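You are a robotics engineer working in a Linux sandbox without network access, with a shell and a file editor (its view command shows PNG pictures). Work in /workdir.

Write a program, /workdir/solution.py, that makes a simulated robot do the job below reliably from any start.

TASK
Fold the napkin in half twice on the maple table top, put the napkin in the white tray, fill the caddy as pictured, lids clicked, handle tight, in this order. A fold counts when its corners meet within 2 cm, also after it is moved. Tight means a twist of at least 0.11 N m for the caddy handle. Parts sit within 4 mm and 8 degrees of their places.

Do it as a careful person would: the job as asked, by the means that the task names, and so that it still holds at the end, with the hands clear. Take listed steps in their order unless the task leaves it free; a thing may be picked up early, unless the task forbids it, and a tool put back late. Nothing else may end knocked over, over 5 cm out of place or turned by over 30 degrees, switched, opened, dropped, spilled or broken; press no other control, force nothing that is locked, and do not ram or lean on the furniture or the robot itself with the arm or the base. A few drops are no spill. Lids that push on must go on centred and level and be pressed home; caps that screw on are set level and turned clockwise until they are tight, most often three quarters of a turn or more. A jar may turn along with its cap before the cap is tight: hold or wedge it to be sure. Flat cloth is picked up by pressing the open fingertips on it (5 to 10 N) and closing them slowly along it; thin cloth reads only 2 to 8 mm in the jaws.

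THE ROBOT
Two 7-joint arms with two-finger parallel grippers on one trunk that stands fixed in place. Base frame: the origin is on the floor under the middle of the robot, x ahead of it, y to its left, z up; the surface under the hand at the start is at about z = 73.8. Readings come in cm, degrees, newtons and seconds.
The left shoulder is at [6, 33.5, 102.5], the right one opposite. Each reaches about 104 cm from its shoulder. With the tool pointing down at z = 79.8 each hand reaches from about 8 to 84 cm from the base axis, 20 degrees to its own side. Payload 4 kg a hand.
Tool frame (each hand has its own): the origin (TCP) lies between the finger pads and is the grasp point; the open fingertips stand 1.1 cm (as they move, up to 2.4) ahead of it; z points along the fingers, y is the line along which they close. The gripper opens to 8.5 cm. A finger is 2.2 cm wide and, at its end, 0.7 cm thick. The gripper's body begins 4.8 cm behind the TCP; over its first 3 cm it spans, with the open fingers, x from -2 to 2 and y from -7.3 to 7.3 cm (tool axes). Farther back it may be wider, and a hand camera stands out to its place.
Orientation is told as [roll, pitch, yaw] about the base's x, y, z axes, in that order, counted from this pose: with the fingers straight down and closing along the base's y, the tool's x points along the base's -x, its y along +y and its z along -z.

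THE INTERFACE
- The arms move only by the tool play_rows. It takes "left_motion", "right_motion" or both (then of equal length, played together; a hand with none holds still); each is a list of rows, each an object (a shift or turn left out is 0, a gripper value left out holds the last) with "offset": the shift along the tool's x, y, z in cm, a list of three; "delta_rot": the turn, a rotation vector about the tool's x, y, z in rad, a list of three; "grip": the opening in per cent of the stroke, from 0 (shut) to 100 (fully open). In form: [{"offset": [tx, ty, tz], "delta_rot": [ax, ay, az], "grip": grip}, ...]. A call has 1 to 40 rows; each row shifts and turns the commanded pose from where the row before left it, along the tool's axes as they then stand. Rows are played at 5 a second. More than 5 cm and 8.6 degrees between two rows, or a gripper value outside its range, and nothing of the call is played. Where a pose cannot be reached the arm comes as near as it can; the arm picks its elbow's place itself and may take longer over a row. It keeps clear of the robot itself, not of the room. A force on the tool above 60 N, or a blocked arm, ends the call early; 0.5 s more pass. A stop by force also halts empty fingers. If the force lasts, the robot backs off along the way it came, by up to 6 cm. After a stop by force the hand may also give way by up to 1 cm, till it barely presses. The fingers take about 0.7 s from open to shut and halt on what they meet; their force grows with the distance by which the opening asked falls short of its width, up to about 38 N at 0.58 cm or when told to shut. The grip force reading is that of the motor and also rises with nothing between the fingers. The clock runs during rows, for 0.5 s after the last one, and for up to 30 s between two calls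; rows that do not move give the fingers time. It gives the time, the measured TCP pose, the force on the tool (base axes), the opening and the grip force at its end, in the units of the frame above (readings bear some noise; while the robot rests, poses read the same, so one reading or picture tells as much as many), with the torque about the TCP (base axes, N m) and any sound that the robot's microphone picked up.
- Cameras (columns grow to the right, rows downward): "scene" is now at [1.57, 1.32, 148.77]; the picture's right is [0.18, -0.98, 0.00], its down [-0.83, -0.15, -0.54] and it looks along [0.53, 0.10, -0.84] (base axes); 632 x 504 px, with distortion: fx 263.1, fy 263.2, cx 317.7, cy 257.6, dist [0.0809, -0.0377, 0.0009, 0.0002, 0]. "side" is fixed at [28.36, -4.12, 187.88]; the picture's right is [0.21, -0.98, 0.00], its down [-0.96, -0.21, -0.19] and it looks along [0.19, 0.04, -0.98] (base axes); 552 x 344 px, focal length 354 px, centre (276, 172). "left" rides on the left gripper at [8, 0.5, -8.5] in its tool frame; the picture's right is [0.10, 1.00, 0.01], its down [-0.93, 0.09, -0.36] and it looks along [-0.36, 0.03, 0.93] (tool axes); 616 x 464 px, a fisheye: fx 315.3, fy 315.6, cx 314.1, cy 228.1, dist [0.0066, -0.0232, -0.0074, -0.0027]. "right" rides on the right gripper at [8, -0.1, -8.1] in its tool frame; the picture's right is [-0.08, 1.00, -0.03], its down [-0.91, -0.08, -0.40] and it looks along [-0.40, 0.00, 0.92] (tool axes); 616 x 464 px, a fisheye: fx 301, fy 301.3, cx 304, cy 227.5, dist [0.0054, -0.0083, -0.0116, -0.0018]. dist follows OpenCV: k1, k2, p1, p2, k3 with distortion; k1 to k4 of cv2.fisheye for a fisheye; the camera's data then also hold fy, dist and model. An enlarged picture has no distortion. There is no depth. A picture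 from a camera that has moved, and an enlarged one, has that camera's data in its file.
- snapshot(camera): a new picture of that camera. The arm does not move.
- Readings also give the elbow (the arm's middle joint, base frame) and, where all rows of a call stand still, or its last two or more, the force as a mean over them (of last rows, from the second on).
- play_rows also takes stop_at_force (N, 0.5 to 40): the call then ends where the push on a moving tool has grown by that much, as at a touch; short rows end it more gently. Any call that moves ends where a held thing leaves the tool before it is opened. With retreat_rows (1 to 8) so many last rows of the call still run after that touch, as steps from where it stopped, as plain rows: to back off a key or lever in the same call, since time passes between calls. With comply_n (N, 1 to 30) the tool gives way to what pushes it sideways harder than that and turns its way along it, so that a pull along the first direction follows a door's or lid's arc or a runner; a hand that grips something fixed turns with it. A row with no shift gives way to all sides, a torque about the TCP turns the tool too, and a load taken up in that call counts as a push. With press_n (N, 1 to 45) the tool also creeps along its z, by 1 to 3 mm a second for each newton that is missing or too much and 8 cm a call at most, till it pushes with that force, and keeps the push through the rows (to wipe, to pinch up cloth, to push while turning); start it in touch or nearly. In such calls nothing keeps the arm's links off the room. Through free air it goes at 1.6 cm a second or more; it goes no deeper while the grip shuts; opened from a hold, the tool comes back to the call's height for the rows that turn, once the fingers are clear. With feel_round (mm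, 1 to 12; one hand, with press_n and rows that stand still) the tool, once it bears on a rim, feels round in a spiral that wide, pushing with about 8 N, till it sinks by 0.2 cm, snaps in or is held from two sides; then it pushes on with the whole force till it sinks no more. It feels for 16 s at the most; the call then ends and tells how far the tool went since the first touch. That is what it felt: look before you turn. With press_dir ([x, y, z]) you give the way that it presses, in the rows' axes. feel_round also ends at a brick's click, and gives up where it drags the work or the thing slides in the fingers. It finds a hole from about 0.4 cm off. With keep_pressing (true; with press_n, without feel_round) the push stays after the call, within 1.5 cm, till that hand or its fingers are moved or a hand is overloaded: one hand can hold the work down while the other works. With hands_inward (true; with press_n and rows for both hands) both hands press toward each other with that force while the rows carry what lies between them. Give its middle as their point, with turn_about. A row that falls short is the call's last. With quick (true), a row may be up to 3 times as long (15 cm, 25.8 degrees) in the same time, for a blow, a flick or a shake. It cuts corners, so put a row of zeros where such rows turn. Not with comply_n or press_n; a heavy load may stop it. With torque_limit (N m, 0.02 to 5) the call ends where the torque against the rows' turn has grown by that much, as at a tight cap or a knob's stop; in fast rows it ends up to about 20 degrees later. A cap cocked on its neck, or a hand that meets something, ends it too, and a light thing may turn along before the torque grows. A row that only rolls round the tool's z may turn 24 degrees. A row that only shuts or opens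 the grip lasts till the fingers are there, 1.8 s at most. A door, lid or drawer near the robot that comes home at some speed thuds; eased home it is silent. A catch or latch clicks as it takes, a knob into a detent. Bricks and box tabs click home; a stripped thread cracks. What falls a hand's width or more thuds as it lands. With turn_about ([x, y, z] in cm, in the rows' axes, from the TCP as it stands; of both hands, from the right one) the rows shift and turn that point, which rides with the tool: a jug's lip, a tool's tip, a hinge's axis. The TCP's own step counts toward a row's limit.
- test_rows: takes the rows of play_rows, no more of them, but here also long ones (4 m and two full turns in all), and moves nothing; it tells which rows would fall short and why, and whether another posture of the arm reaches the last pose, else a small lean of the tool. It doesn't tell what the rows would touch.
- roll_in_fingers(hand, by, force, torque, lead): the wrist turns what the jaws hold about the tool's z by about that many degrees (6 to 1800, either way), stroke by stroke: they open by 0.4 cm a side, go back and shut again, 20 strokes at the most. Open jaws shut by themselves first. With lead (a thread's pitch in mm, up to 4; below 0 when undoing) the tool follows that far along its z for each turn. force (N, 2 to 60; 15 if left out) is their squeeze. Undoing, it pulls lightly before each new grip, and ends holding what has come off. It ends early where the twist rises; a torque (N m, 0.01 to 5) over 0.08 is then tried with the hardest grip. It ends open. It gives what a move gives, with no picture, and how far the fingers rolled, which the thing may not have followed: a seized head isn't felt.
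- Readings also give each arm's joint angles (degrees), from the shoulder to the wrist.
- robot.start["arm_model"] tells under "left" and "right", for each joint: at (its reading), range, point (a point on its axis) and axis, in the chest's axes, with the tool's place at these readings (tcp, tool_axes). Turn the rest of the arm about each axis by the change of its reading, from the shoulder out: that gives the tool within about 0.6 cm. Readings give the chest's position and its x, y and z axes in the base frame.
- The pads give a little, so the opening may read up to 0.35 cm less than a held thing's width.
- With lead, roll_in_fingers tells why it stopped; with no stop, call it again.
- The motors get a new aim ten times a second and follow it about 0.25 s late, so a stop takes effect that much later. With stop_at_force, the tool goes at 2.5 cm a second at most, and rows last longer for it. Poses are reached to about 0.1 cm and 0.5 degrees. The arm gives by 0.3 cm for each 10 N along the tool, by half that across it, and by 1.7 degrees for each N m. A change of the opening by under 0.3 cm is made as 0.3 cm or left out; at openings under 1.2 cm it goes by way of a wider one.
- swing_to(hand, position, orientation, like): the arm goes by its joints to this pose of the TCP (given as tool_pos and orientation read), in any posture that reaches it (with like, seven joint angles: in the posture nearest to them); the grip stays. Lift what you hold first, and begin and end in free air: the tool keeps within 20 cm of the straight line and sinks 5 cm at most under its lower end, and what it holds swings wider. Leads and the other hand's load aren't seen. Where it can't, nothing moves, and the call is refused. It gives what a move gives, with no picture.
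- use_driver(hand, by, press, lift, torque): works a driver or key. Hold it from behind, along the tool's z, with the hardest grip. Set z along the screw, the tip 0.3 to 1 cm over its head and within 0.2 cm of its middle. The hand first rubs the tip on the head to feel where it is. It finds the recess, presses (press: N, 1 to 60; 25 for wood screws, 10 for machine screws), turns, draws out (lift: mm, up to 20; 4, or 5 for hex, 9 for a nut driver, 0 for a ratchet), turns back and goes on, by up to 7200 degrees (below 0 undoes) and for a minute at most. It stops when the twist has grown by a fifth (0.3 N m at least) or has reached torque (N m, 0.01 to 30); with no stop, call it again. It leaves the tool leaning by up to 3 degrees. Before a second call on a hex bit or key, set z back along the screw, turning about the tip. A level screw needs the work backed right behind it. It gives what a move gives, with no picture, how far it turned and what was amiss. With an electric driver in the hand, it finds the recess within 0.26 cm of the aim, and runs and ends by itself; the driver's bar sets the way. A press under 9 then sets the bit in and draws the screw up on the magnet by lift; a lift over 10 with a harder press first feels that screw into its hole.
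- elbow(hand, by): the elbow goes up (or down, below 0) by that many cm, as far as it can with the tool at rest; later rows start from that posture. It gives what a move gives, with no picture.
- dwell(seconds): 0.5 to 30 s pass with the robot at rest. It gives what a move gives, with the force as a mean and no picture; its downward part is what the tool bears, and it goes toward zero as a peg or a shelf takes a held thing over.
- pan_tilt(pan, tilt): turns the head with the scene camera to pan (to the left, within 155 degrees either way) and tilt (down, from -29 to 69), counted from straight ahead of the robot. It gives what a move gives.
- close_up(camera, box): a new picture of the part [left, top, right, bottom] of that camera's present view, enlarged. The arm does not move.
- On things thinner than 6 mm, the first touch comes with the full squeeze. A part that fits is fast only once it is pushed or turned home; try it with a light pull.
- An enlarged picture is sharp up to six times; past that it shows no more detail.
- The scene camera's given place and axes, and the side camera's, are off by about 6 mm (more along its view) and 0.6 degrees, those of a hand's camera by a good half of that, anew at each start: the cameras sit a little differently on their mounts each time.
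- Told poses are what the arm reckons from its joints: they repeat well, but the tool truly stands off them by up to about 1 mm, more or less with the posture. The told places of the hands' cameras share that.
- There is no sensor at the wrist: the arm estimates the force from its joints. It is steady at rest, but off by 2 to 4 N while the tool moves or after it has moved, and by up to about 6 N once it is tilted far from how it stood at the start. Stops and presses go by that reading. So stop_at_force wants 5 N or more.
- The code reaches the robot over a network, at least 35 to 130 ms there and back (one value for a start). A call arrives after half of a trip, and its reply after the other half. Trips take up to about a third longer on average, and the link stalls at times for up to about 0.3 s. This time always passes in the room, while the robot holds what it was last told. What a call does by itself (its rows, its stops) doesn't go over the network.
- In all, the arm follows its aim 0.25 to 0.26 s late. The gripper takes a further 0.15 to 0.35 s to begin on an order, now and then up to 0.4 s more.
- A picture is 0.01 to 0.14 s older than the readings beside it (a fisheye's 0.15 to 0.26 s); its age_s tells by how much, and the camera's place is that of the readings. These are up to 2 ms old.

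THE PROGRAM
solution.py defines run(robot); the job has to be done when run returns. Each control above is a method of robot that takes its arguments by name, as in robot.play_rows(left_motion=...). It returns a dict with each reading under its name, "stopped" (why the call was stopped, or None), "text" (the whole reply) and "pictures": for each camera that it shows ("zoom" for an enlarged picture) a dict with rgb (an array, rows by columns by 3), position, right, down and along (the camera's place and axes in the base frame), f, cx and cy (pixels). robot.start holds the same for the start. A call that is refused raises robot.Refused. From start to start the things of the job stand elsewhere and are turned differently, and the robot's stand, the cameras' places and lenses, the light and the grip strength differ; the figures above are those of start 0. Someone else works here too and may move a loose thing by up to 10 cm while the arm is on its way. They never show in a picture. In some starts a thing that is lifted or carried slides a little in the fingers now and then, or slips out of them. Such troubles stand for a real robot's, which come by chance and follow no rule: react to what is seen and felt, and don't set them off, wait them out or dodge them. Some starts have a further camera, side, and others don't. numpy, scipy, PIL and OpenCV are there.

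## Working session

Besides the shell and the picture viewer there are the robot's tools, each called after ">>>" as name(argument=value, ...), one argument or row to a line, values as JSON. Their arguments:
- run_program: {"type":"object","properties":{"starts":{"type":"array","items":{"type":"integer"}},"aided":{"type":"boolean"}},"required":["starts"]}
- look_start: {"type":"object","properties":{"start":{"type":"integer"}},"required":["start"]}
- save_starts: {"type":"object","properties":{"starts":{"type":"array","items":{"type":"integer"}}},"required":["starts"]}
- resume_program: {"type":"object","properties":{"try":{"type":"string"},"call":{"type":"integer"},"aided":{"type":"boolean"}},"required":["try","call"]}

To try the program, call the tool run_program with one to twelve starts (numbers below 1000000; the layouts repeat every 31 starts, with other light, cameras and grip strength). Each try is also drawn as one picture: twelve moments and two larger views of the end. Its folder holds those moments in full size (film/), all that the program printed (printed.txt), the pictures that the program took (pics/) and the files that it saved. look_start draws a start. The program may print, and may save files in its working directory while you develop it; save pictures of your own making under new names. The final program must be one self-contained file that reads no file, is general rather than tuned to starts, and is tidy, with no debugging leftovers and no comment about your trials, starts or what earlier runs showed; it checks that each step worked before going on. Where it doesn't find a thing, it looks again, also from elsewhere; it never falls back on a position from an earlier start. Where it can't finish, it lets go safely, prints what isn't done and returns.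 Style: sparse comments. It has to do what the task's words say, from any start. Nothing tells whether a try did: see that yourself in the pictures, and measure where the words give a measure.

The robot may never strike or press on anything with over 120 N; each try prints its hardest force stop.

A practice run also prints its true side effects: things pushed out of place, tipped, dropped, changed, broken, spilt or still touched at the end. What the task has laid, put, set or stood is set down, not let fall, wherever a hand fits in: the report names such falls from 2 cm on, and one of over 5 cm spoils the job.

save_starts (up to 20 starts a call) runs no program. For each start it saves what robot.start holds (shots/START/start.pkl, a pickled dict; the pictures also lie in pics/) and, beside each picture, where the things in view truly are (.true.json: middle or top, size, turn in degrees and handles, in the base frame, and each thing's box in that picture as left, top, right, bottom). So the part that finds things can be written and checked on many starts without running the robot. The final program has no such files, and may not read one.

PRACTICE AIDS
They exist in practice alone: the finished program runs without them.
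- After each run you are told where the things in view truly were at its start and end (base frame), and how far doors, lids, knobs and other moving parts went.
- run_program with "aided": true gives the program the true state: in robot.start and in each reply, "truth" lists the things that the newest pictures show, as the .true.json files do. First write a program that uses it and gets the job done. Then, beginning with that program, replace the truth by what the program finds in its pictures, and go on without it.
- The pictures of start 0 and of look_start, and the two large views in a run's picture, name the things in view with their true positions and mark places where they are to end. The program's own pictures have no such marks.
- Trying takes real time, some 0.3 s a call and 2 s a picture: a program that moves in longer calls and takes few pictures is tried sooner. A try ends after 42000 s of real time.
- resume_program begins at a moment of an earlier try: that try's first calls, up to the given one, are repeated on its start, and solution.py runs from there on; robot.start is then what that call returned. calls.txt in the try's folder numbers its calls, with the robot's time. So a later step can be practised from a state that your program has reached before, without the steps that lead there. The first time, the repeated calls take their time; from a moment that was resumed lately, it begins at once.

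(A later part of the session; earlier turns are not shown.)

>>> run_program(
  starts=[204,206,207,209,210,211,212,213,214,189,205,201],
  aided=true,
)

```text
start 204: the program ran to its end; ended at 1595 s after 672 calls; force stops 0; side effects: none; picture: runs/154_start204/film.png
truly, at the start (base frame, cm): napkin middle [69.7, 5.4, 76.7], its own corners [[58.7, 11.1, 74.5], [64.6, 7.0, 74.5], [82.7, 4.0, 74.5], [65.9, 6.9, 81.2]], 20% lying open; maple table top top [76.7, 42.1, 74.4], turned -86.0 degrees; tray top [73.1, 31.5, 74.8], turned -75.0 degrees; sprinkle caddy middle [72.9, -18.5, 76.2], turned -173.0 degrees; pink sprinkle shaker middle [77.6, -38.3, 77.4], turned 46.0 degrees; blue sprinkle shaker middle [55.4, -32.6, 77.4], turned 86.0 degrees; yellow sprinkle shaker middle [84.3, -34.8, 77.4], turned 81.0 degrees; purple sprinkle shaker middle [69.7, -34.8, 77.4], turned 177.0 degrees; pink shaker lid middle [59.4, -10.1, 75.2], turned 171.0 degrees; blue shaker lid middle [51.7, -16.4, 75.2], turned 78.0 degrees; yellow shaker lid middle [61.8, -23.5, 75.2], turned 65.0 degrees; purple shaker lid middle [50.1, -25.7, 75.2], turned 20.0 degrees; caddy handle middle [57.2, -20.8, 75.8], turned -149.0 degrees; white tray middle [73.1, 31.5, 75.4], turned -75.0 degrees; white pack middle [48.7, 50.1, 75.5], turned -99.0 degrees; blue pack middle [62.5, 49.8, 75.5], turned -48.0 degrees
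truly, at the end (base frame, cm): napkin middle [50.6, 7.4, 74.6], its own corners [[43.9, 23.2, 74.9], [44.7, 23.5, 74.7], [42.0, -6.8, 72.2], [42.4, -6.8, 71.3]], 50% lying open; maple table top top [76.7, 42.1, 74.4], turned -86.0 degrees; tray top [73.1, 31.8, 74.8], turned -76.0 degrees; sprinkle caddy middle [72.9, -18.5, 76.2], turned -173.0 degrees; pink sprinkle shaker middle [77.6, -38.3, 77.4], turned 46.0 degrees; blue sprinkle shaker middle [55.4, -32.6, 77.4], turned 86.0 degrees; yellow sprinkle shaker middle [84.3, -34.8, 77.4], turned 81.0 degrees; purple sprinkle shaker middle [69.7, -34.8, 77.4], turned 177.0 degrees; pink shaker lid middle [62.7, -31.6, 75.2], turned 155.0 degrees; blue shaker lid middle [73.6, -29.9, 75.2], turned 162.0 degrees; yellow shaker lid middle [61.8, -23.5, 75.2], turned 65.0 degrees; purple shaker lid middle [50.1, -25.7, 75.2], turned 20.0 degrees; caddy handle middle [57.2, -20.8, 75.8], turned -149.0 degrees; white pack middle [48.7, 50.1, 75.5], turned -99.0 degrees; pink pack middle [53.6, 61.6, 75.5], turned -84.0 degrees; blue pack middle [62.5, 49.8, 75.5], turned -48.0 degrees

start 206: the program ran to its end; ended at 1641 s after 749 calls; force stops 0; side effects: none; picture: runs/154_start206/film.png
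truly, at the start (base frame, cm): napkin middle [69.8, 2.5, 76.4], its own corners [[66.6, 15.5, 75.4], [66.4, 4.3, 74.0], [80.7, -4.5, 74.0], [66.6, 4.8, 78.1]], 22% lying open; maple table top top [79.5, 38.0, 73.9], turned -92.0 degrees; tray top [61.0, 30.9, 74.3], turned -68.0 degrees; sprinkle caddy middle [70.2, -24.5, 75.7], turned -90.0 degrees; pink sprinkle shaker middle [59.3, -19.5, 76.9], turned 57.0 degrees; blue sprinkle shaker middle [53.7, -3.4, 76.9], turned 108.0 degrees; yellow sprinkle shaker middle [54.2, -24.1, 76.9], turned 171.0 degrees; purple sprinkle shaker middle [65.0, -41.9, 76.9], turned 168.0 degrees; pink shaker lid middle [46.1, -19.5, 74.6], turned 77.0 degrees; blue shaker lid middle [58.1, -31.1, 74.6], turned -139.0 degrees; yellow shaker lid middle [60.4, -13.1, 74.6], turned 178.0 degrees; purple shaker lid middle [49.8, -33.3, 74.6], turned 31.0 degrees; caddy handle middle [82.6, -43.1, 75.3], turned 33.0 degrees; white tray middle [61.0, 30.9, 74.9], turned -68.0 degrees
truly, at the end (base frame, cm): napkin middle [62.2, 0.2, 74.1], its own corners [[45.9, -14.2, 74.9], [71.1, -12.5, 74.2], [72.4, 7.5, 74.8], [47.3, 8.1, 74.2]], 76% lying open; maple table top top [79.5, 38.0, 73.9], turned -92.0 degrees; tray top [61.0, 30.9, 74.3], turned -68.0 degrees; sprinkle caddy middle [70.2, -24.5, 75.7], turned -90.0 degrees; pink sprinkle shaker middle [72.4, -38.5, 76.9], turned 45.0 degrees; blue sprinkle shaker middle [55.4, -38.0, 76.9], turned 76.0 degrees; yellow sprinkle shaker middle [62.4, -36.1, 76.9], turned 119.0 degrees; purple sprinkle shaker middle [65.0, -41.9, 76.9], turned 168.0 degrees; pink shaker lid middle [67.2, -37.4, 74.6], turned 65.0 degrees; blue shaker lid middle [58.1, -31.1, 74.6], turned -139.0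 degrees; yellow shaker lid middle [48.3, -38.8, 74.6], turned -163.0 degrees; purple shaker lid middle [49.8, -33.3, 74.6], turned 31.0 degrees; caddy handle middle [82.6, -43.1, 75.3], turned 33.0 degrees; white pack middle [56.0, 53.5, 75.0], turned -79.0 degrees; pink pack middle [58.4, 59.6, 75.0], turned -90.0 degrees; pink pretzel box left front ear middle [56.4, 73.7, 74.0], turned to -0.0 degrees (shut 90.0, open 0.0)
truly, parts that move: pink pretzel box left front ear turns from 90 (shut) to 0 (open) degrees: -0 at the start, -0 to -0 on the way, -0 at the end

start 207: the program ran to its end; ended at 1243 s after 655 calls; force stops 0; side effects: none; picture: runs/154_start207/film.png
truly, at the start (base frame, cm): napkin middle [56.8, 9.1, 75.2], its own corners [[45.9, 16.4, 73.4], [49.0, 11.6, 73.1], [71.5, 1.7, 73.1], [52.4, 9.0, 76.8]], 25% lying open; maple table top top [61.8, 46.8, 73.1], turned -84.0 degrees; tray top [57.6, 36.7, 73.5], turned -88.0 degrees; sprinkle caddy middle [62.1, -15.8, 74.9], turned -87.0 degrees; pink sprinkle shaker middle [40.7, -21.1, 76.1], turned -1.0 degrees; blue sprinkle shaker middle [38.2, -14.4, 76.1], turned -179.0 degrees; yellow sprinkle shaker middle [50.5, -33.7, 76.1], turned -119.0 degrees; purple sprinkle shaker middle [80.8, -25.0, 76.1], turned -166.0 degrees; pink shaker lid middle [40.4, -28.8, 73.8], turned 113.0 degrees; blue shaker lid middle [46.1, 1.0, 73.8], turned -96.0 degrees; yellow shaker lid middle [50.4, -18.7, 73.8], turned 154.0 degrees; purple shaker lid middle [45.1, -8.1, 73.8], turned -51.0 degrees; caddy handle middle [67.1, -30.2, 74.5], turned -148.0 degrees; white tray middle [57.6, 36.7, 74.1], turned -88.0 degrees; blue pack middle [50.9, 54.9, 74.1],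 turned -114.0 degrees; caddy leaflet middle [85.3, 1.3, 86.3], turned -79.0 degrees
truly, at the end (base frame, cm): napkin middle [59.6, 36.9, 73.7], its own corners [[65.9, 45.5, 73.9], [66.6, 45.6, 73.7], [66.5, 44.9, 73.7], [66.4, 44.6, 73.5]], 27% lying open; maple table top top [61.8, 46.8, 73.1], turned -84.0 degrees; tray top [57.6, 36.7, 73.5], turned -88.0 degrees; sprinkle caddy middle [62.7, -14.5, 74.9], turned -100.0 degrees; pink sprinkle shaker middle [60.0, -10.5, 76.9], turned -24.0 degrees; blue sprinkle shaker middle [58.9, -17.3, 76.9], turned 147.0 degrees; yellow sprinkle shaker middle [66.7, -11.7, 76.9], turned -102.0 degrees; purple sprinkle shaker middle [65.6, -18.4, 76.9], turned -76.0 degrees; pink shaker lid middle [60.0, -10.5, 79.9], turned 56.0 degrees; blue shaker lid middle [58.9, -17.3, 79.9], turned -90.0 degrees; yellow shaker lid middle [66.7, -11.7, 79.9], turned 131.0 degrees; purple shaker lid middle [65.6, -18.4, 79.9], turned -147.0 degrees; caddy handle middle [62.7, -14.5, 80.1], turned 89.0 degrees; white pack middle [39.6, 59.7, 74.1], turned -73.0 degrees; pink pack middle [38.0, 65.4, 74.1], turned -82.0 degrees; blue pack middle [50.9, 54.9, 74.1], turned -114.0 degrees

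start 209: the program ran to its end; ended at 1812 s after 1055 calls; force stops 0; side effects: none; picture: runs/154_start209/film.png
truly, at the start (base frame, cm): napkin middle [51.7, 3.1, 77.2], its own corners [[49.9, 15.8, 75.8], [48.2, 5.3, 74.8], [61.0, -6.8, 74.8], [48.2, 4.1, 76.8]], 22% lying open; maple table top top [62.0, 36.8, 74.7], turned -92.0 degrees; tray top [56.8, 26.5, 75.1], turned -103.0 degrees; sprinkle caddy middle [53.8, -25.2, 76.5], turned -103.0 degrees; pink sprinkle shaker middle [56.5, -41.6, 77.7], turned -30.0 degrees; blue sprinkle shaker middle [33.9, -20.4, 77.7], turned 78.0 degrees; yellow sprinkle shaker middle [32.9, -26.3, 77.7], turned -29.0 degrees; purple sprinkle shaker middle [28.8, -17.4, 77.7], turned 56.0 degrees; pink shaker lid middle [49.4, -44.8, 75.4], turned 77.0 degrees; blue shaker lid middle [37.6, -39.7, 75.4], turned -112.0 degrees; yellow shaker lid middle [39.2, -23.4, 75.4], turned -30.0 degrees; purple shaker lid middle [44.1, -4.6, 75.4], turned 75.0 degrees; caddy handle middle [46.6, -33.9, 76.1], turned 124.0 degrees; caddy leaflet middle [73.3, -17.3, 88.0], turned -94.0 degrees; white tray middle [56.8, 26.5, 75.7], turned -103.0 degrees
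truly, at the end (base frame, cm): napkin middle [58.1, 26.7, 75.4], its own corners [[67.0, 32.5, 75.5], [67.1, 32.7, 75.4], [67.2, 32.5, 75.2], [67.3, 31.7, 75.6]], 26% lying open; maple table top top [62.0, 36.8, 74.7], turned -92.0 degrees; tray top [56.8, 26.5, 75.1], turned -103.0 degrees; sprinkle caddy middle [54.0, -25.0, 76.5], turned -102.0 degrees; pink sprinkle shaker middle [51.5, -21.0, 78.5], turned -95.0 degrees; blue sprinkle shaker middle [50.0, -27.6, 78.5], turned -5.0 degrees; yellow sprinkle shaker middle [58.1, -22.4, 78.5], turned -27.0 degrees; purple sprinkle shaker middle [56.7, -29.1, 78.5], turned -17.0 degrees; pink shaker lid middle [51.5, -21.0, 81.5], turned 31.0 degrees; blue shaker lid middle [50.0, -27.6, 81.5], turned -72.0 degrees; yellow shaker lid middle [58.1, -22.4, 81.5], turned -42.0 degrees; purple shaker lid middle [56.7, -29.1, 81.5], turned 153.0 degrees; caddy handle middle [54.0, -25.0, 81.7], turned 96.0 degrees; white pack middle [39.5, 46.1, 75.8], turned -70.0 degrees; pink pack middle [41.0, 58.5, 75.8], turned -90.0 degrees; brown pack middle [53.5, 58.1, 75.8], turned -94.0 degrees

start 210: the program ran to its end; ended at 1594 s after 678 calls; force stops 0; side effects: none; picture: runs/154_start210/film.png
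truly, at the start (base frame, cm): napkin middle [58.0, 10.9, 77.1], its own corners [[52.0, 20.5, 75.0], [53.7, 14.5, 75.0], [68.7, 3.1, 75.0], [53.9, 12.9, 77.3]], 22% lying open; maple table top top [73.3, 47.5, 74.9], turned -92.0 degrees; tray top [62.5, 39.2, 75.3], turned -108.0 degrees; sprinkle caddy middle [62.0, -13.5, 76.7], turned -110.0 degrees; pink sprinkle shaker middle [53.9, -2.2, 77.9], turned 72.0 degrees; blue sprinkle shaker middle [56.0, -31.3, 77.9], turned 59.0 degrees; yellow sprinkle shaker middle [47.9, -18.3, 77.9], turned -96.0 degrees; purple sprinkle shaker middle [39.2, -25.8, 77.9], turned -13.0 degrees; pink shaker lid middle [46.5, 0.3, 75.6], turned -16.0 degrees; blue shaker lid middle [50.4, 4.8, 75.6], turned 38.0 degrees; yellow shaker lid middle [49.1, -9.5, 75.6], turned 91.0 degrees; purple shaker lid middle [70.0, -31.3, 75.6], turned -5.0 degrees; caddy handle middle [73.6, -21.2, 76.3], turned 78.0 degrees; white tray middle [62.5, 39.2, 75.9], turned -108.0 degrees
truly, at the end (base frame, cm): napkin middle [55.2, 12.1, 75.1], its own corners [[41.7, 30.0, 75.0], [38.9, -1.6, 75.0], [62.1, -5.2, 75.0], [63.3, 25.0, 76.2]], 82% lying open; maple table top top [73.3, 47.5, 74.9], turned -92.0 degrees; tray top [62.5, 39.2, 75.3], turned -108.0 degrees; sprinkle caddy middle [62.0, -13.5, 76.7], turned -110.0 degrees; pink sprinkle shaker middle [47.6, -28.2, 77.9], turned 50.0 degrees; blue sprinkle shaker middle [56.0, -31.3, 77.9], turned 59.0 degrees; yellow sprinkle shaker middle [47.9, -18.3, 77.9], turned -96.0 degrees; purple sprinkle shaker middle [39.2, -25.8, 77.9], turned -13.0 degrees; pink shaker lid middle [62.7, -27.9, 75.6], turned -48.0 degrees; blue shaker lid middle [43.2, -13.0, 75.6], turned 5.0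 degrees; yellow shaker lid middle [53.7, -24.6, 75.6], turned 129.0 degrees; purple shaker lid middle [70.0, -31.3, 75.6], turned -5.0 degrees; caddy handle middle [73.6, -21.2, 76.3], turned 78.0 degrees; white pack middle [51.0, 63.2, 76.0], turned -74.0 degrees; pink pack middle [52.4, 69.3, 76.0], turned -90.0 degrees

start 211: the program ran to its end; ended at 909 s after 498 calls; force stops 0; side effects: none; picture: runs/154_start211/film.png
truly, at the start (base frame, cm): napkin middle [69.4, 0.7, 75.8], its own corners [[61.2, 11.2, 75.9], [64.7, 2.5, 73.7], [81.5, -6.9, 73.7], [66.6, 1.3, 74.0]], 24% lying open; maple table top top [74.7, 38.0, 73.7], turned -88.0 degrees; tray top [57.7, 28.5, 74.1], turned -103.0 degrees; sprinkle caddy middle [69.8, -22.7, 75.5], turned -88.0 degrees; pink sprinkle shaker middle [58.1, -33.7, 76.7], turned 103.0 degrees; blue sprinkle shaker middle [74.7, -35.1, 76.7], turned -36.0 degrees; yellow sprinkle shaker middle [56.4, -19.1, 76.7], turned 103.0 degrees; purple sprinkle shaker middle [63.5, -42.1, 76.7], turned -84.0 degrees; pink shaker lid middle [54.4, -39.3, 74.4], turned 60.0 degrees; blue shaker lid middle [49.3, -6.9, 74.4], turned 97.0 degrees; yellow shaker lid middle [46.8, -27.6, 74.4], turned 123.0 degrees; purple shaker lid middle [46.4, -13.9, 74.4], turned 161.0 degrees; caddy handle middle [88.5, -41.2, 75.1], turned -16.0 degrees; white tray middle [57.7, 28.5, 74.7], turned -103.0 degrees
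truly, at the end (base frame, cm): napkin middle [58.0, 29.9, 74.4], its own corners [[52.6, 38.4, 74.4], [51.5, 39.2, 74.1], [51.1, 38.4, 74.4], [52.5, 38.4, 74.1]], 27% lying open; maple table top top [74.7, 38.0, 73.7], turned -88.0 degrees; tray top [57.7, 29.0, 74.1], turned -103.0 degrees; sprinkle caddy middle [69.8, -22.2, 75.5], turned -97.0 degrees; pink sprinkle shaker middle [66.9, -18.3, 77.5], turned 53.0 degrees; blue sprinkle shaker middle [66.1, -25.2, 77.5], turned -6.0 degrees; yellow sprinkle shaker middle [73.7, -19.2, 77.5], turned 114.0 degrees; purple sprinkle shaker middle [72.9, -25.9, 77.5], turned -134.0 degrees; pink shaker lid middle [66.9, -18.3, 80.5], turned 14.0 degrees; blue shaker lid middle [66.1, -25.2, 80.5], turned 79.0 degrees; yellow shaker lid middle [73.7, -19.2, 80.5], turned 173.0 degrees; purple shaker lid middle [72.9, -25.9, 80.5], turned 53.0 degrees; caddy handle middle [69.8, -22.2, 80.7], turned 91.0 degrees; pink pack middle [52.1, 58.1, 74.7], turned -86.0 degrees; white pack middle [56.5, 47.1, 74.7], turned -110.0 degrees; pink pretzel box left front ear middle [49.0, 71.9, 73.8], turned to -0.0 degrees (shut 90.0, open 0.0)
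truly, parts that move: pink pretzel box left front ear turns from 90 (shut) to 0 (open) degrees: -0 at the start, -0 to -0 on the way, -0 at the end

start 212: the program ran to its end; ended at 962 s after 519 calls; force stops 0; side effects: none; picture: runs/154_start212/film.png
truly, at the start (base frame, cm): napkin middle [61.5, -9.5, 76.1], its own corners [[56.3, 2.7, 75.2], [55.6, -6.9, 73.7], [71.4, -22.2, 73.7], [56.5, -4.5, 79.1]], 23% lying open; maple table top top [76.7, 33.3, 73.6], turned -93.0 degrees; tray top [59.7, 21.1, 74.0], turned -96.0 degrees; sprinkle caddy middle [69.1, -32.5, 75.4], turned 28.0 degrees; pink sprinkle shaker middle [45.2, -10.5, 76.6], turned 9.0 degrees; blue sprinkle shaker middle [70.8, -46.5, 76.6], turned 159.0 degrees; yellow sprinkle shaker middle [59.7, -44.2, 76.6], turned 52.0 degrees; purple sprinkle shaker middle [48.3, -26.3, 76.6], turned -38.0 degrees; pink shaker lid middle [42.5, -45.6, 74.4], turned 78.0 degrees; blue shaker lid middle [49.3, -45.2, 74.4], turned 8.0 degrees; yellow shaker lid middle [54.1, -34.1, 74.4], turned 116.0 degrees; purple shaker lid middle [52.2, -12.1, 74.4], turned 93.0 degrees; caddy handle middle [44.6, -32.4, 75.0], turned 10.0 degrees; white tray middle [59.7, 21.1, 74.6], turned -96.0 degrees
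truly, at the end (base frame, cm): napkin middle [60.5, 21.1, 74.4], its own corners [[69.3, 27.9, 74.4], [69.1, 27.4, 74.3], [69.1, 27.6, 74.1], [69.3, 26.9, 74.4]], 26% lying open; maple table top top [76.7, 33.3, 73.6], turned -93.0 degrees; tray top [59.9, 21.1, 74.0], turned -96.0 degrees; sprinkle caddy middle [69.5, -32.2, 75.4], turned 28.0 degrees; pink sprinkle shaker middle [68.1, -36.8, 77.4], turned 57.0 degrees; blue sprinkle shaker middle [74.2, -33.7, 77.4], turned 167.0 degrees; yellow sprinkle shaker middle [65.0, -30.7, 77.4], turned 48.0 degrees; purple sprinkle shaker middle [71.0, -27.5, 77.4], turned -48.0 degrees; pink shaker lid middle [68.1, -36.8, 80.5], turned 148.0 degrees; blue shaker lid middle [74.2, -33.7, 80.5], turned -12.0 degrees; yellow shaker lid middle [65.0, -30.7, 80.5], turned 96.0 degrees; purple shaker lid middle [71.0, -27.5, 80.5], turned 84.0 degrees; caddy handle middle [69.5, -32.2, 80.7], turned 51.0 degrees; pink pack middle [55.9, 55.1, 74.7], turned -91.0 degrees; white pack middle [58.9, 47.8, 74.7], turned -70.0 degrees; pink pretzel box left front ear middle [54.0, 69.2, 73.7], turned to -0.0 degrees (shut 90.0, open 0.0)
truly, parts that move: pink pretzel box left front ear turns from 90 (shut) to 0 (open) degrees: -0 at the start, -0 to -0 on the way, -0 at the end

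start 213: the program ran to its end; ended at 1341 s after 679 calls; force stops 0; side effects: none; picture: runs/154_start213/film.png
truly, at the start (base frame, cm): napkin middle [55.1, 15.4, 75.4], its own corners [[44.9, 22.5, 73.8], [51.0, 14.7, 73.3], [67.1, 13.2, 73.3], [52.3, 15.9, 77.4]], 18% lying open; maple table top top [65.4, 52.3, 73.2], turned -88.0 degrees; tray top [49.8, 44.9, 73.6], turned -105.0 degrees; sprinkle caddy middle [64.3, -8.5, 75.0], turned -106.0 degrees; pink sprinkle shaker middle [46.5, -4.4, 76.2], turned 76.0 degrees; blue sprinkle shaker middle [69.1, -21.7, 76.2], turned -36.0 degrees; yellow sprinkle shaker middle [48.7, -21.9, 76.2], turned 162.0 degrees; purple sprinkle shaker middle [36.8, -24.5, 76.2], turned -26.0 degrees; pink shaker lid middle [40.5, 9.6, 73.9], turned -110.0 degrees; blue shaker lid middle [50.9, -13.1, 73.9], turned -139.0 degrees; yellow shaker lid middle [39.0, -29.6, 73.9], turned 131.0 degrees; purple shaker lid middle [36.7, -8.8, 73.9], turned -151.0 degrees; caddy handle middle [61.3, -28.6, 74.6], turned -6.0 degrees; white tray middle [49.8, 44.9, 74.2], turned -105.0 degrees; caddy leaflet middle [86.1, -6.4, 86.5], turned -84.0 degrees
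truly, at the end (base frame, cm): napkin middle [50.6, 45.2, 74.0], its own corners [[59.9, 50.1, 74.7], [60.0, 50.1, 73.7], [59.8, 50.2, 73.7], [60.4, 50.5, 73.8]], 26% lying open; maple table top top [65.4, 52.3, 73.2], turned -88.0 degrees; tray top [50.5, 45.4, 73.6], turned -106.0 degrees; sprinkle caddy middle [66.7, -9.5, 75.0], turned -106.0 degrees; pink sprinkle shaker middle [64.4, -5.3, 77.0], turned 147.0 degrees; blue sprinkle shaker middle [62.6, -11.8, 77.0], turned -46.0 degrees; yellow sprinkle shaker middle [71.0, -7.2, 77.0], turned 172.0 degrees; purple sprinkle shaker middle [69.2, -13.7, 77.0], turned -96.0 degrees; pink shaker lid middle [64.4, -5.3, 80.0], turned -58.0 degrees; blue shaker lid middle [62.6, -11.8, 80.0], turned -138.0 degrees; yellow shaker lid middle [71.0, -7.2, 80.0], turned 151.0 degrees; purple shaker lid middle [69.2, -13.7, 80.0], turned 109.0 degrees; caddy handle middle [66.7, -9.5, 80.2], turned 84.0 degrees; white pack middle [36.4, 63.0, 74.3], turned -82.0 degrees; pink pack middle [43.0, 72.6, 74.3], turned -86.0 degrees; white tray middle [50.5, 45.4, 74.2], turned -106.0 degrees

start 214: the program ran to its end; ended at 1574 s after 813 calls; force stops 0; side effects: none; picture: runs/154_start214/film.png
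truly, at the start (base frame, cm): napkin middle [72.0, -1.1, 75.8], its own corners [[66.5, 11.5, 76.5], [64.9, 3.0, 74.1], [83.9, -9.4, 73.8], [70.1, 1.6, 76.6]], 21% lying open; maple table top top [79.0, 38.5, 73.7], turned -89.0 degrees; tray top [79.4, 33.3, 74.1], turned -127.0 degrees; sprinkle caddy middle [76.1, -24.5, 75.5], turned -72.0 degrees; pink sprinkle shaker middle [54.3, -26.3, 76.7], turned 100.0 degrees; blue sprinkle shaker middle [59.7, -40.0, 76.7], turned 6.0 degrees; yellow sprinkle shaker middle [76.8, -36.1, 76.7], turned -54.0 degrees; purple sprinkle shaker middle [50.5, -3.3, 76.7], turned 57.0 degrees; pink shaker lid middle [52.3, -34.6, 74.4], turned 34.0 degrees; blue shaker lid middle [58.5, -29.7, 74.4], turned 179.0 degrees; yellow shaker lid middle [49.2, -19.2, 74.4], turned -92.0 degrees; purple shaker lid middle [53.6, 1.2, 74.4], turned -11.0 degrees; caddy handle middle [72.1, -38.3, 75.1], turned 138.0 degrees; white tray middle [79.4, 33.3, 74.7], turned -127.0 degrees; white pack middle [50.2, 49.2, 74.8], turned -139.0 degrees
truly, at the end (base frame, cm): napkin middle [80.7, 34.5, 74.5], its own corners [[79.9, 45.4, 74.2], [79.9, 45.3, 74.3], [79.0, 45.5, 74.8], [78.0, 44.7, 74.6]], 27% lying open; maple table top top [79.0, 38.5, 73.7], turned -89.0 degrees; tray top [79.4, 33.3, 74.1], turned -127.0 degrees; sprinkle caddy middle [76.2, -24.5, 75.5], turned -72.0 degrees; pink sprinkle shaker middle [71.9, -22.3, 77.5], turned 81.0 degrees; blue sprinkle shaker middle [74.0, -28.8, 77.5], turned 56.0 degrees; yellow sprinkle shaker middle [78.4, -20.2, 77.5], turned 17.0 degrees; purple sprinkle shaker middle [80.5, -26.6, 77.5], turned 17.0 degrees; pink shaker lid middle [71.9, -22.3, 80.5], turned 19.0 degrees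; blue shaker lid middle [74.0, -28.8, 80.5], turned -112.0 degrees; yellow shaker lid middle [78.4, -20.2, 80.5], turned -30.0 degrees; purple shaker lid middle [80.5, -26.6, 80.5], turned -20.0 degrees; caddy handle middle [76.2, -24.5, 80.7], turned -173.0 degrees; white pack middle [50.2, 49.2, 74.8], turned -139.0 degrees; pink pack middle [56.7, 58.9, 74.8], turned -87.0 degrees; pink pretzel box left front ear middle [53.8, 72.8, 73.8], turned to -0.0 degrees (shut 90.0, open 0.0)
truly, parts that move: pink pretzel box left front ear turns from 90 (shut) to 0 (open) degrees: -0 at the start, -0 to -0 on the way, -0 at the end

start 189: the program ran to its end; ended at 619 s after 331 calls; force stops 0; side effects: ws napkin on the floor; picture: runs/154_start189/film.png
truly, at the start (base frame, cm): napkin middle [58.1, 0.8, 75.4], its own corners [[53.9, 13.7, 74.5], [52.5, 1.8, 73.5], [67.8, -8.3, 73.5], [54.8, 3.0, 78.2]], 24% lying open; maple table top top [60.5, 39.5, 73.4], turned -84.0 degrees; tray top [45.6, 26.8, 73.8], turned -98.0 degrees; sprinkle caddy middle [62.2, -24.9, 75.2], turned -109.0 degrees; pink sprinkle shaker middle [52.4, -41.8, 76.4], turned 84.0 degrees; blue sprinkle shaker middle [38.2, -26.3, 76.4], turned -55.0 degrees; yellow sprinkle shaker middle [57.4, -40.4, 76.4], turned 12.0 degrees; purple sprinkle shaker middle [42.0, -17.4, 76.4], turned 0.0 degrees; pink shaker lid middle [48.3, -31.7, 74.1], turned 136.0 degrees; blue shaker lid middle [45.0, -25.3, 74.1], turned 21.0 degrees; yellow shaker lid middle [43.3, -40.2, 74.1], turned -39.0 degrees; purple shaker lid middle [48.6, -19.1, 74.1], turned -50.0 degrees; caddy handle middle [69.2, -36.0, 74.8], turned 47.0 degrees; white tray middle [45.6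, 26.8, 74.4], turned -98.0 degrees; blue pack middle [51.2, 44.2, 74.5], turned -21.0 degrees
truly, at the end (base frame, cm): napkin middle [33.8, -14.9, 1.2], its own corners [[26.3, -13.3, -0.5], [32.7, -20.0, -0.5], [32.2, -19.3, -0.5], [29.9, -17.8, -0.5]], 16% lying open; maple table top top [60.5, 39.5, 73.4], turned -84.0 degrees; tray top [45.6, 26.8, 73.8], turned -98.0 degrees; sprinkle caddy middle [62.2, -24.9, 75.2], turned -109.0 degrees; pink sprinkle shaker middle [52.4, -41.8, 76.4], turned 84.0 degrees; blue sprinkle shaker middle [61.0, -35.7, 76.4], turned -40.0 degrees; yellow sprinkle shaker middle [57.4, -40.4, 76.4], turned 12.0 degrees; purple sprinkle shaker middle [54.8, -34.3, 76.4], turned 36.0 degrees; pink shaker lid middle [48.3, -31.7, 74.1], turned 136.0 degrees; blue shaker lid middle [50.1, -36.8, 74.1], turned 108.0 degrees; yellow shaker lid middle [43.3, -40.2, 74.1], turned -39.0 degrees; purple shaker lid middle [73.4, -38.3, 74.1], turned -114.0 degrees; caddy handle middle [69.2, -36.0, 74.8], turned 47.0 degrees
truly, parts that move: pink pretzel box left front ear turns from 90 (shut) to 0 (open) degrees: -0 at the start, -0 to -0 on the way, -0 at the end; pink pretzel box left side turns from 90 (shut) to 0 (open) degrees: -0 at the start, -0 to -0 on the way, -0 at the end

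start 205: the program ran to its end; ended at 1406 s after 770 calls; force stops 0; side effects: none; picture: runs/154_start205/film.png
truly, at the start (base frame, cm): napkin middle [70.8, 3.8, 76.2], its own corners [[67.7, 14.3, 74.3], [67.5, 6.3, 74.3], [66.0, -1.9, 77.2], [66.6, 7.1, 74.3]], 22% lying open; maple table top top [84.7, 39.8, 74.3], turned -94.0 degrees; tray top [69.4, 33.7, 74.7], turned -78.0 degrees; sprinkle caddy middle [75.4, -19.9, 76.1], turned -97.0 degrees; pink sprinkle shaker middle [70.1, -39.9, 77.3], turned 92.0 degrees; blue sprinkle shaker middle [60.2, -25.9, 77.3], turned -126.0 degrees; yellow sprinkle shaker middle [82.4, -38.8, 77.3], turned -117.0 degrees; purple sprinkle shaker middle [66.2, -35.6, 77.3], turned -124.0 degrees; pink shaker lid middle [50.4, -16.9, 75.0], turned 169.0 degrees; blue shaker lid middle [56.4, -34.6, 75.0], turned 111.0 degrees; yellow shaker lid middle [75.4, -30.2, 75.0], turned 133.0 degrees; purple shaker lid middle [63.3, -0.2, 75.0], turned 169.0 degrees; caddy handle middle [62.9, -13.9, 75.7], turned -71.0 degrees; white tray middle [69.4, 33.7, 75.3], turned -78.0 degrees
truly, at the end (base frame, cm): napkin middle [70.2, 33.8, 75.0], its own corners [[76.3, 42.8, 74.7], [76.2, 42.8, 74.8], [76.1, 42.9, 74.9], [76.1, 42.2, 76.5]], 26% lying open; maple table top top [84.7, 39.8, 74.3], turned -94.0 degrees; tray top [70.2, 33.9, 74.7], turned -77.0 degrees; sprinkle caddy middle [75.6, -20.2, 76.1], turned -96.0 degrees; pink sprinkle shaker middle [72.6, -16.5, 78.1], turned 41.0 degrees; blue sprinkle shaker middle [71.8, -23.2, 78.1], turned -94.0 degrees; yellow sprinkle shaker middle [79.4, -17.1, 78.1], turned -79.0 degrees; purple sprinkle shaker middle [78.7, -24.0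, 78.1], turned 157.0 degrees; pink shaker lid middle [66.8, -22.8, 76.2], turned -16.0 degrees; blue shaker lid middle [56.4, -34.6, 75.0], turned 111.0 degrees; yellow shaker lid middle [79.4, -17.1, 81.1], turned 90.0 degrees; purple shaker lid middle [78.7, -24.0, 81.1], turned 113.0 degrees; caddy handle middle [75.6, -20.2, 81.3], turned 56.0 degrees; white pack middle [60.0, 51.9, 75.3], turned -96.0 degrees

start 201: the program ran to its end; ended at 1620 s after 734 calls; force stops 8, the hardest at 84 N; side effects: none; picture: runs/154_start201/film.png
truly, at the start (base frame, cm): napkin middle [43.6, 5.6, 75.7], its own corners [[36.5, 16.9, 74.9], [39.3, 8.4, 73.8], [47.6, 2.2, 75.9], [38.9, 10.5, 74.6]], 22% lying open; maple table top top [54.2, 45.1, 73.8], turned -87.0 degrees; tray top [49.3, 37.5, 74.1], turned -102.0 degrees; sprinkle caddy middle [49.6, -14.9, 75.5], turned -90.0 degrees; pink sprinkle shaker middle [55.4, -28.7, 76.7], turned -101.0 degrees; blue sprinkle shaker middle [33.2, -35.3, 76.7], turned -103.0 degrees; yellow sprinkle shaker middle [37.4, -19.1, 76.7], turned 73.0 degrees; purple sprinkle shaker middle [32.0, -28.1, 76.7], turned 86.0 degrees; pink shaker lid middle [27.6, -25.1, 74.5], turned -87.0 degrees; blue shaker lid middle [26.3, -3.1, 74.5], turned 156.0 degrees; yellow shaker lid middle [36.6, -12.3, 74.5], turned -13.0 degrees; purple shaker lid middle [50.9, -32.6, 74.5], turned 28.0 degrees; caddy handle middle [44.4, -31.2, 75.1], turned 85.0 degrees; caddy leaflet middle [75.0, -14.3, 87.0], turned -86.0 degrees
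truly, at the end (base frame, cm): napkin middle [42.6, 8.9, 73.9], its own corners [[27.8, -7.6, 73.8], [53.6, -6.7, 74.2], [52.3, 24.9, 75.7], [26.2, 24.3, 73.8]], 89% lying open; maple table top top [54.2, 45.1, 73.8], turned -87.0 degrees; tray top [49.3, 37.5, 74.1], turned -102.0 degrees; sprinkle caddy middle [49.6, -14.9, 75.5], turned -90.0 degrees; pink sprinkle shaker middle [55.4, -28.7, 76.7], turned -101.0 degrees; blue sprinkle shaker middle [39.6, -34.1, 76.7], turned -101.0 degrees; yellow sprinkle shaker middle [60.2, -24.3, 76.7], turned 82.0 degrees; purple sprinkle shaker middle [60.9, -18.3, 76.7], turned 98.0 degrees; pink shaker lid middle [38.1, -27.3, 74.5], turned -63.0 degrees; blue shaker lid middle [61.5, -32.2, 74.5], turned 58.0 degrees; yellow shaker lid middle [50.2, -25.7, 74.5], turned -38.0 degrees; purple shaker lid middle [50.9, -32.6, 74.5], turned 28.0 degrees; caddy handle middle [44.4, -31.2, 75.1], turned 85.0 degrees; white pack middle [33.9, 51.3, 74.8], turned -138.0 degrees; pink pack middle [31.5, 65.0, 74.8], turned -85.0 degrees; brown pack middle [43.9, 65.6, 74.8], turned -89.0 degrees
```

```bash
cd /workdir; for s in 189 204; do echo "=== $s"; grep -v '^  #' runs/154_start$s/log.txt | cut -c1-170; done
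```

```text
=== 189
calib [ 0.43 -0.11  0.23 -0.57 -0.59 -0.38  0.08 -0.38 -0.11 -0.03 -0.31  0.13] rms 0.21842605067998794 [12, 9, 9, 11, 11]
CHECK z 0.09 9 [0.08 0.03 0.05 0.02 0.05 0.07 0.01 0.01 0.05]
NAP 0 call 23 0.24
place Turner right 28 56
place Tower left 32 178
lane 43.516565679796116
strays {'purple shaker': 0, 'blue shaker': 0, 'blue lid': 3, 'purple lid': 0}
strays {'blue shaker': 0, 'blue lid': 2, 'purple lid': 0}
strays {'blue lid': 2, 'purple lid': 0}
strays {'blue lid': 1}
take -87 (4.7, 14, True) proper
pinched 0 [('right', [33.8, 37.5], 0.51)]
NAP 1 call 76 0.38
take 15 (4.7, 14, True) proper
PRINT 85 the left hand does not reach its place; looking again
NAP 2 call 100 0.38
take -90 (4.7, 14, True) proper
pinched 3 [('right', [6.8, 29.8], 0.51)]
NAP 3 call 108 0.48
NAP 4 call 110 0.43
take -150 (4.7, 14, True) proper
pinched 3 [('left', [4.1, 42.5], 0.45)]
stretched 25.7 -> 40.9 pull 2.1 1
NAP 5 call 125 0.36
take -99 (4.7, 14, True) proper
pinched 0 [('right', [10.7, 42.4], 0.45)]
stretched 19.9 -> 30.8 pull 2.4 1
NAP 6 call 144 0.84
NAP 7 call 146 0.84
NAP 8 call 160 0.9
pinched 3 [('left', [6.0, 59.1], 0.45), ('right', [5.5, 28.7], 0.51)]
stretched 29.8 -> 31.4 pull 2.0 7
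NAP 9 call 181 0.86
lengths [26.48] span 31.4 side [ 15.81 -16.32]
place Turner right 22 20
NAP 10 call 186 0.74
  half -0.4,20.8,-4.7 -0.5,53.0,-4.3 20.6,53.6,3.8 20.6,21.0,3.8 g 0.19 0.19 call 187
  down -1.3,20.9,-4.9 -0.7,52.9,-4.6 -2.1,53.5,-0.2 -1.8,20.8,-0.6 g 0.19 0.19 call 189
  opened -0.6,21.1,-5.6 -0.6,52.9,-4.7 -1.2,53.2,-4.8 -1.5,21.3,-5.2 g 4.0 4.0 call 193
slide right 3
NAP 11 call 202 0.49 -2.2,22.2,-3.8 1.7,52.7,0.0 1.7,53.0,0.2 -2.1,22.5,-3.3 near [0.6 0.4 0.4 0.6] spread 31.3
packet [[1.6, 53.3], [-3.7, 21.7]] [ 32.01  16.41 520.04   0.89]
slide right 2
NAP 12 call 210 0.5 -2.7,22.2,-2.6 2.3,52.9,0.0 2.2,53.1,0.2 -2.4,22.4,-2.1 near [0.6 0.3 0.3 0.6] spread 31.5
packet [[2.2, 53.6], [-3.8, 21.9]] [ 32.2   16.43 529.96   0.91]
slide right 2
NAP 13 call 218 0.51 -2.5,22.1,-1.6 2.3,52.9,0.0 2.2,53.2,0.2 -2.2,22.3,-1.0 near [0.7 0.4 0.4 0.7] spread 31.5
packet [[2.2, 53.6], [-3.2, 22.0]] [ 32.04  16.55 532.4    0.91]
  beneath -2.7,22.5,1.1 2.3,52.9,0.0 2.2,53.2,0.2 -2.4,22.5,1.1 g 4.0 6.0 call 225
  taken -1.6,24.3,0.4: -2.7,22.4,1.7 2.3,52.9,0.0 2.2,53.2,0.2 -2.4,22.4,1.7 g 4.0 0.24 call 227
pull
NAP 14 call 235 0.48 -1.7,22.1,2.3 2.7,52.5,0.0 2.6,52.7,0.2 -1.4,22.0,2.3 near [0.3 0.3 0.3 0.3] spread 31.0
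arc 10 [[-51.0, -1.0], [-34.0, 21.0]]
  over 2.1,50.6,3.1 3.3,52.9,0.0 3.2,53.1,0.2 2.3,50.6,3.0 g 0.45 0.19 call 237
NAP 15 call 246 0.26 3.1,52.9,1.4 2.9,53.0,0.0 2.8,53.3,0.1 3.1,53.6,0.1 near [1.4 0.2 0.2 0.5] spread 1.5
packet [[2.8, 53.8], [1.1, 37.5]] [ 16.37  16.63 272.16   0.85]
seen spread 1.3
NAP 16 call 249 0.26 3.1,52.9,1.4 2.9,53.0,0.0 2.8,53.3,0.1 3.1,53.6,0.1 near [1.4 0.2 0.2 0.5] spread 1.5
packet [[2.9, 53.9], [1.1, 37.6]] [ 16.35  16.5  272.27   0.86]
place Tower left 32 130
slide left 1
NAP 17 call 257 0.26 -3.0,30.7,0.3 -2.5,30.9,-1.3 -2.9,31.0,-0.9 -2.9,31.4,-0.9 near [1.2 0.6 0.4 0.4] spread 1.7
packet [[-3.5, 31.7], [3.6, 16.2]] [ 17.08  16.54 277.18   0.86]
place Tower left 32 130
  beneath -2.5,30.9,1.8 -2.5,30.7,1.0 -2.8,30.7,1.6 -2.7,31.6,2.0 g 6.0 4.56 call 264
  taken -1.7,29.1,0.4: -2.5,31.2,2.0 -2.4,30.8,1.5 -2.7,31.0,1.7 -2.6,31.8,2.3 g 0.35 4.56 call 266
track 117 0 [[-2.0, 29.0], [6.0, 59.0], [25.0, 79.0]] [ -67. -129.]
carried [('left', 2.0, 58)]
PRINT 272 the arms cannot carry the napkin that way; looking again
NAPKIN FAILED the caddy, the tray and the napkin are not all to be seen
=== 204
calib [ 0.23  0.02  0.32 -0.14  0.15  0.4   0.22  0.11  0.44  0.24  0.03 -0.13] rms 0.13376719018585306 [12, 8, 8, 11, 12]
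CHECK z 0.01 9 [0.2  0.11 0.13 0.11 0.11 0.19 0.11 0.14 0.14]
NAP 0 call 23 0.2
place Turner right 36 38
place Tower left 44 147
lane 45.53274084709054
strays {'pink lid': 0, 'blue lid': 1}
strays {'blue lid': 1}
take -7 (5.6, 14, False) 
pinched 12 [('right', [25.2, 42.8], 0.87)]
NAP 1 call 54 0.2
NAP 2 call 68 0.24
take -80 (4.7, 14, True) proper
pinched 10 [('right', [17.9, 34.6], 0.15)]
NAP 3 call 77 0.32
NAP 4 call 79 0.3
NAP 5 call 81 0.24
take 7 (5.6, 14, False) 
pinched 2 [('left', [8.5, 43.1], 0.21)]
stretched 29.4 -> 41.0 pull 0.3 2
NAP 6 call 94 0.26
take -79 (4.7, 14, True) proper
pinched 0 [('right', [13.9, 43.2], 0.21)]
stretched 19.5 -> 30.7 pull 2.7 1
NAP 7 call 114 0.29
take 33 (5.6, 14, False) 
pinched 9 [('left', [10.8, 37.3], 0.61)]
stretched 13.1 -> 17.6 pull 1.9 1
NAP 8 call 135 0.41
NAP 9 call 137 0.4
NAP 10 call 139 0.35
take -141 (4.7, 14, True) proper
pinched 0 [('left', [7.1, 38.4], 0.21)]
stretched 27.5 -> 41.0 pull 0.5 1
NAP 11 call 153 0.35
take -94 (4.7, 14, True) proper
pinched 0 [('right', [13.6, 42.0], 0.21)]
stretched 20.8 -> 30.6 pull 2.1 1
NAP 12 call 174 0.84
NAP 13 call 176 0.84
NAP 14 call 190 0.89
pinched 4 [('left', [5.5, 59.9], 0.21), ('right', [6.4, 29.2], 0.21)]
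stretched 30.2 -> 30.6 pull 0.8 1
NAP 15 call 204 0.83
lengths [26.65] span 30.6 side [ 16.07 -16.1 ]
place Turner right 36 14
NAP 16 call 209 0.74
  half -1.0,34.9,-4.2 -0.5,66.7,-4.4 20.7,67.2,3.9 21.2,35.2,3.6 g 0.21 0.21 call 210
  down -0.7,35.0,-4.6 -0.6,66.6,-4.5 -2.2,67.0,-0.4 -1.8,34.8,-0.4 g 0.21 0.21 call 212
  opened -0.6,35.0,-4.9 -0.4,66.6,-4.9 -1.6,66.6,-4.7 -0.8,35.2,-4.5 g 4.01 4.01 call 216
slide left 2
NAP 17 call 225 0.5 -2.5,35.4,-2.4 1.4,66.1,0.3 1.5,66.0,0.4 -2.4,35.7,-2.0 near [0.5 0.2 0.2 0.5] spread 31.1
packet [[1.2, 66.7], [-4.2, 35.2]] [ 31.92  16.53 534.87   0.86]
slide left 2
NAP 18 call 233 0.51 -2.4,35.3,-0.6 2.5,66.0,0.3 2.5,65.9,0.4 -2.0,35.6,-0.4 near [0.5 0.1 0.1 0.5] spread 31.0
packet [[2.3, 66.6], [-3.1, 34.9]] [ 32.14  16.5  535.     0.84]
  beneath -2.3,35.5,1.2 2.5,66.0,0.3 2.5,65.9,0.4 -1.9,35.7,1.1 g 6.0 6.0 call 240
  taken -1.6,37.2,0.3: -2.2,35.3,1.5 2.5,66.0,0.3 2.5,66.0,0.4 -1.9,35.4,1.5 g 6.0 0.21 call 242
pull
NAP 19 call 249 0.48 -1.1,34.9,2.2 2.7,65.7,0.3 2.8,65.6,0.4 -0.8,35.0,2.2 near [0.3 0.1 0.1 0.3] spread 31.0
arc 22 [[-45.0, 5.0], [-19.0, 24.0]]
  over 2.4,63.4,3.6 2.7,65.8,0.3 2.7,65.8,0.4 2.6,63.3,3.3 g 0.36 0.21 call 251
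NAP 20 call 260 0.27 2.8,66.0,0.9 2.6,66.3,0.3 2.6,66.3,0.5 2.7,66.5,0.7 near [0.5 0.2 0.2 0.3] spread 0.7
packet [[2.3, 67.2], [2.2, 50.5]] [ 16.66  16.52 274.36   0.8 ]
seen spread 2.5
NAP 21 call 263 0.27 2.8,66.0,0.9 2.6,66.3,0.3 2.6,66.3,0.5 2.7,66.5,0.7 near [0.5 0.2 0.2 0.3] spread 0.7
packet [[2.3, 67.2], [2.2, 50.5]] [ 16.67  16.69 274.27   0.82]
take -145 (4.5, 7, False) 
pinched 5 [('left', [8.2, 61.2], 0.55)]
NAP 22 call 272 0.23 34.7,50.2,6.3 12.8,49.2,0.1 12.1,45.8,0.1 34.5,49.2,5.6 near [1.2 3.4 3.4 1.2] spread 23.9
take -114 (4.7, 14, True) proper
pinched 1 [('right', [10.2, 43.7], 0.68)]
stretched 18.3 -> 25.9 pull 3.0 1
NAP 23 call 288 0.31 22.2,63.0,2.7 13.5,35.1,0.1 13.5,35.4,0.1 22.0,63.1,2.1 near [0.6 0.3 0.3 0.6] spread 29.3
take -96 (4.7, 14, True) proper
pinched 1 [('right', [16.7, 34.2], 0.68)]
stretched 22.6 -> 27.7 pull 1.0 1
NAP 24 call 307 0.41
NAP 25 call 321 0.44
take -70 (4.7, 14, True) proper
pinched 17 [('right', [27.1, 34.8], 0.68)]
NAP 26 call 329 0.34
NAP 27 call 331 0.28
take -93 (4.7, 14, True) proper
pinched 1 [('left', [7.0, 45.0], 0.51)]
stretched 24.0 -> 38.2 pull 2.9 1
NAP 28 call 346 0.25
take -71 (4.7, 14, True) proper
pinched 3 [('right', [13.9, 43.9], 0.21)]
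stretched 18.6 -> 27.3 pull 0.7 1
NAP 29 call 366 0.6
NAP 30 call 368 0.6
NAP 31 call 382 0.64
take -19 (5.6, 14, False) 
pinched 2 [('left', [5.5, 52.4], 0.55)]
NAP 32 call 392 0.34
NAP 33 call 394 0.31
take -103 (4.7, 14, True) proper
pinched 9 [('right', [6.2, 51.3], 0.65)]
stretched 23.1 -> 34.0 pull 3.7 1
NAP 34 call 408 0.39
take -35 (4.7, 14, True) proper
pinched 16 [('left', [12.7, 40.5], 0.68)]
stretched 14.6 -> 27.3 pull 3.2 1
NAP 35 call 430 0.51
NAP 36 call 444 0.51
take -88 (4.7, 14, True) proper
pinched 5 [('left', [7.3, 58.8], 0.21)]
NAP 37 call 452 0.35
NAP 38 call 454 0.3
take -110 (4.7, 14, True) proper
pinched 1 [('right', [4.6, 41.8], 0.21)]
stretched 27.0 -> 41.0 pull 1.3 1
NAP 39 call 468 0.22
take -88 (4.7, 14, True) proper
pinched 1 [('left', [14.6, 48.8], 0.51)]
stretched 19.9 -> 29.8 pull 1.4 1
NAP 40 call 488 0.34
take -115 (4.7, 14, True) proper
pinched 3 [('left', [13.4, 67.7], 0.65)]
stretched 32.0 -> 40.9 pull 1.8 1
NAP 41 call 504 0.17
take -69 (4.7, 14, True) proper
pinched 1 [('right', [17.4, 42.3], 0.76)]
stretched 19.4 -> 24.8 pull 1.2 1
NAP 42 call 524 0.42
NAP 43 call 538 0.49
take -21 (4.7, 14, True) 
pinched 4 [('left', [5.9, 41.4], 0.61)]
NAP 44 call 548 0.39
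NAP 45 call 550 0.32
take 1 (5.6, 14, False) 
pinched 0 [('right', [7.3, 47.7], 1.2)]
stretched 24.9 -> 41.0 pull -0.5 7
slipped ['right']
NAP 46 call 575 0.45
NAP 47 call 577 0.39
take -143 (4.7, 14, True) proper
pinched 1 [('right', [6.4, 42.9], 0.21)]
stretched 25.6 -> 40.4 pull 2.3 1
NAP 48 call 592 0.47
take 23 (5.6, 14, False) 
pinched 3 [('left', [12.6, 43.9], 0.87)]
stretched 16.4 -> 24.6 pull 3.4 1
NAP 49 call 613 0.8
NAP 50 call 615 0.78
NAP 51 call 629 0.8
pinched 4 [('left', [5.5, 61.0], 0.21), ('right', [9.3, 31.1], 0.21)]
stretched 29.4 -> 31.9 pull 1.5 9
NAP 52 call 651 0.82
lengths [26.16] span 31.9 side [ 16.64 -15.56]
place Turner right 36 14
NAP 53 call 656 0.72
  half -1.2,67.4,-4.5 20.4,67.7,3.6 20.3,35.4,4.0 -1.6,36.2,-4.4 g 0.21 0.21 call 657
  down -1.9,67.6,-4.6 -2.1,68.3,-0.6 -2.2,35.6,-0.1 -1.7,36.3,-4.5 g 0.21 0.21 call 659
  opened -1.6,67.3,-5.2 -1.4,67.6,-4.6 -1.8,36.1,-4.3 -1.2,36.2,-4.6 g 4.05 4.01 call 663
slide left 2
NAP 54 call 672 0.5 0.8,67.0,0.5 1.6,67.2,0.3 -3.0,37.2,-2.2 -2.6,37.1,-3.1 near [0.9 0.9 1.  1. ] spread 30.6
packet [[0.7, 67.8], [-4.5, 36.7]] [ 31.54  16.61 533.05   0.78]
NAPKIN FAILED the napkin does not lie folded in the tray
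```

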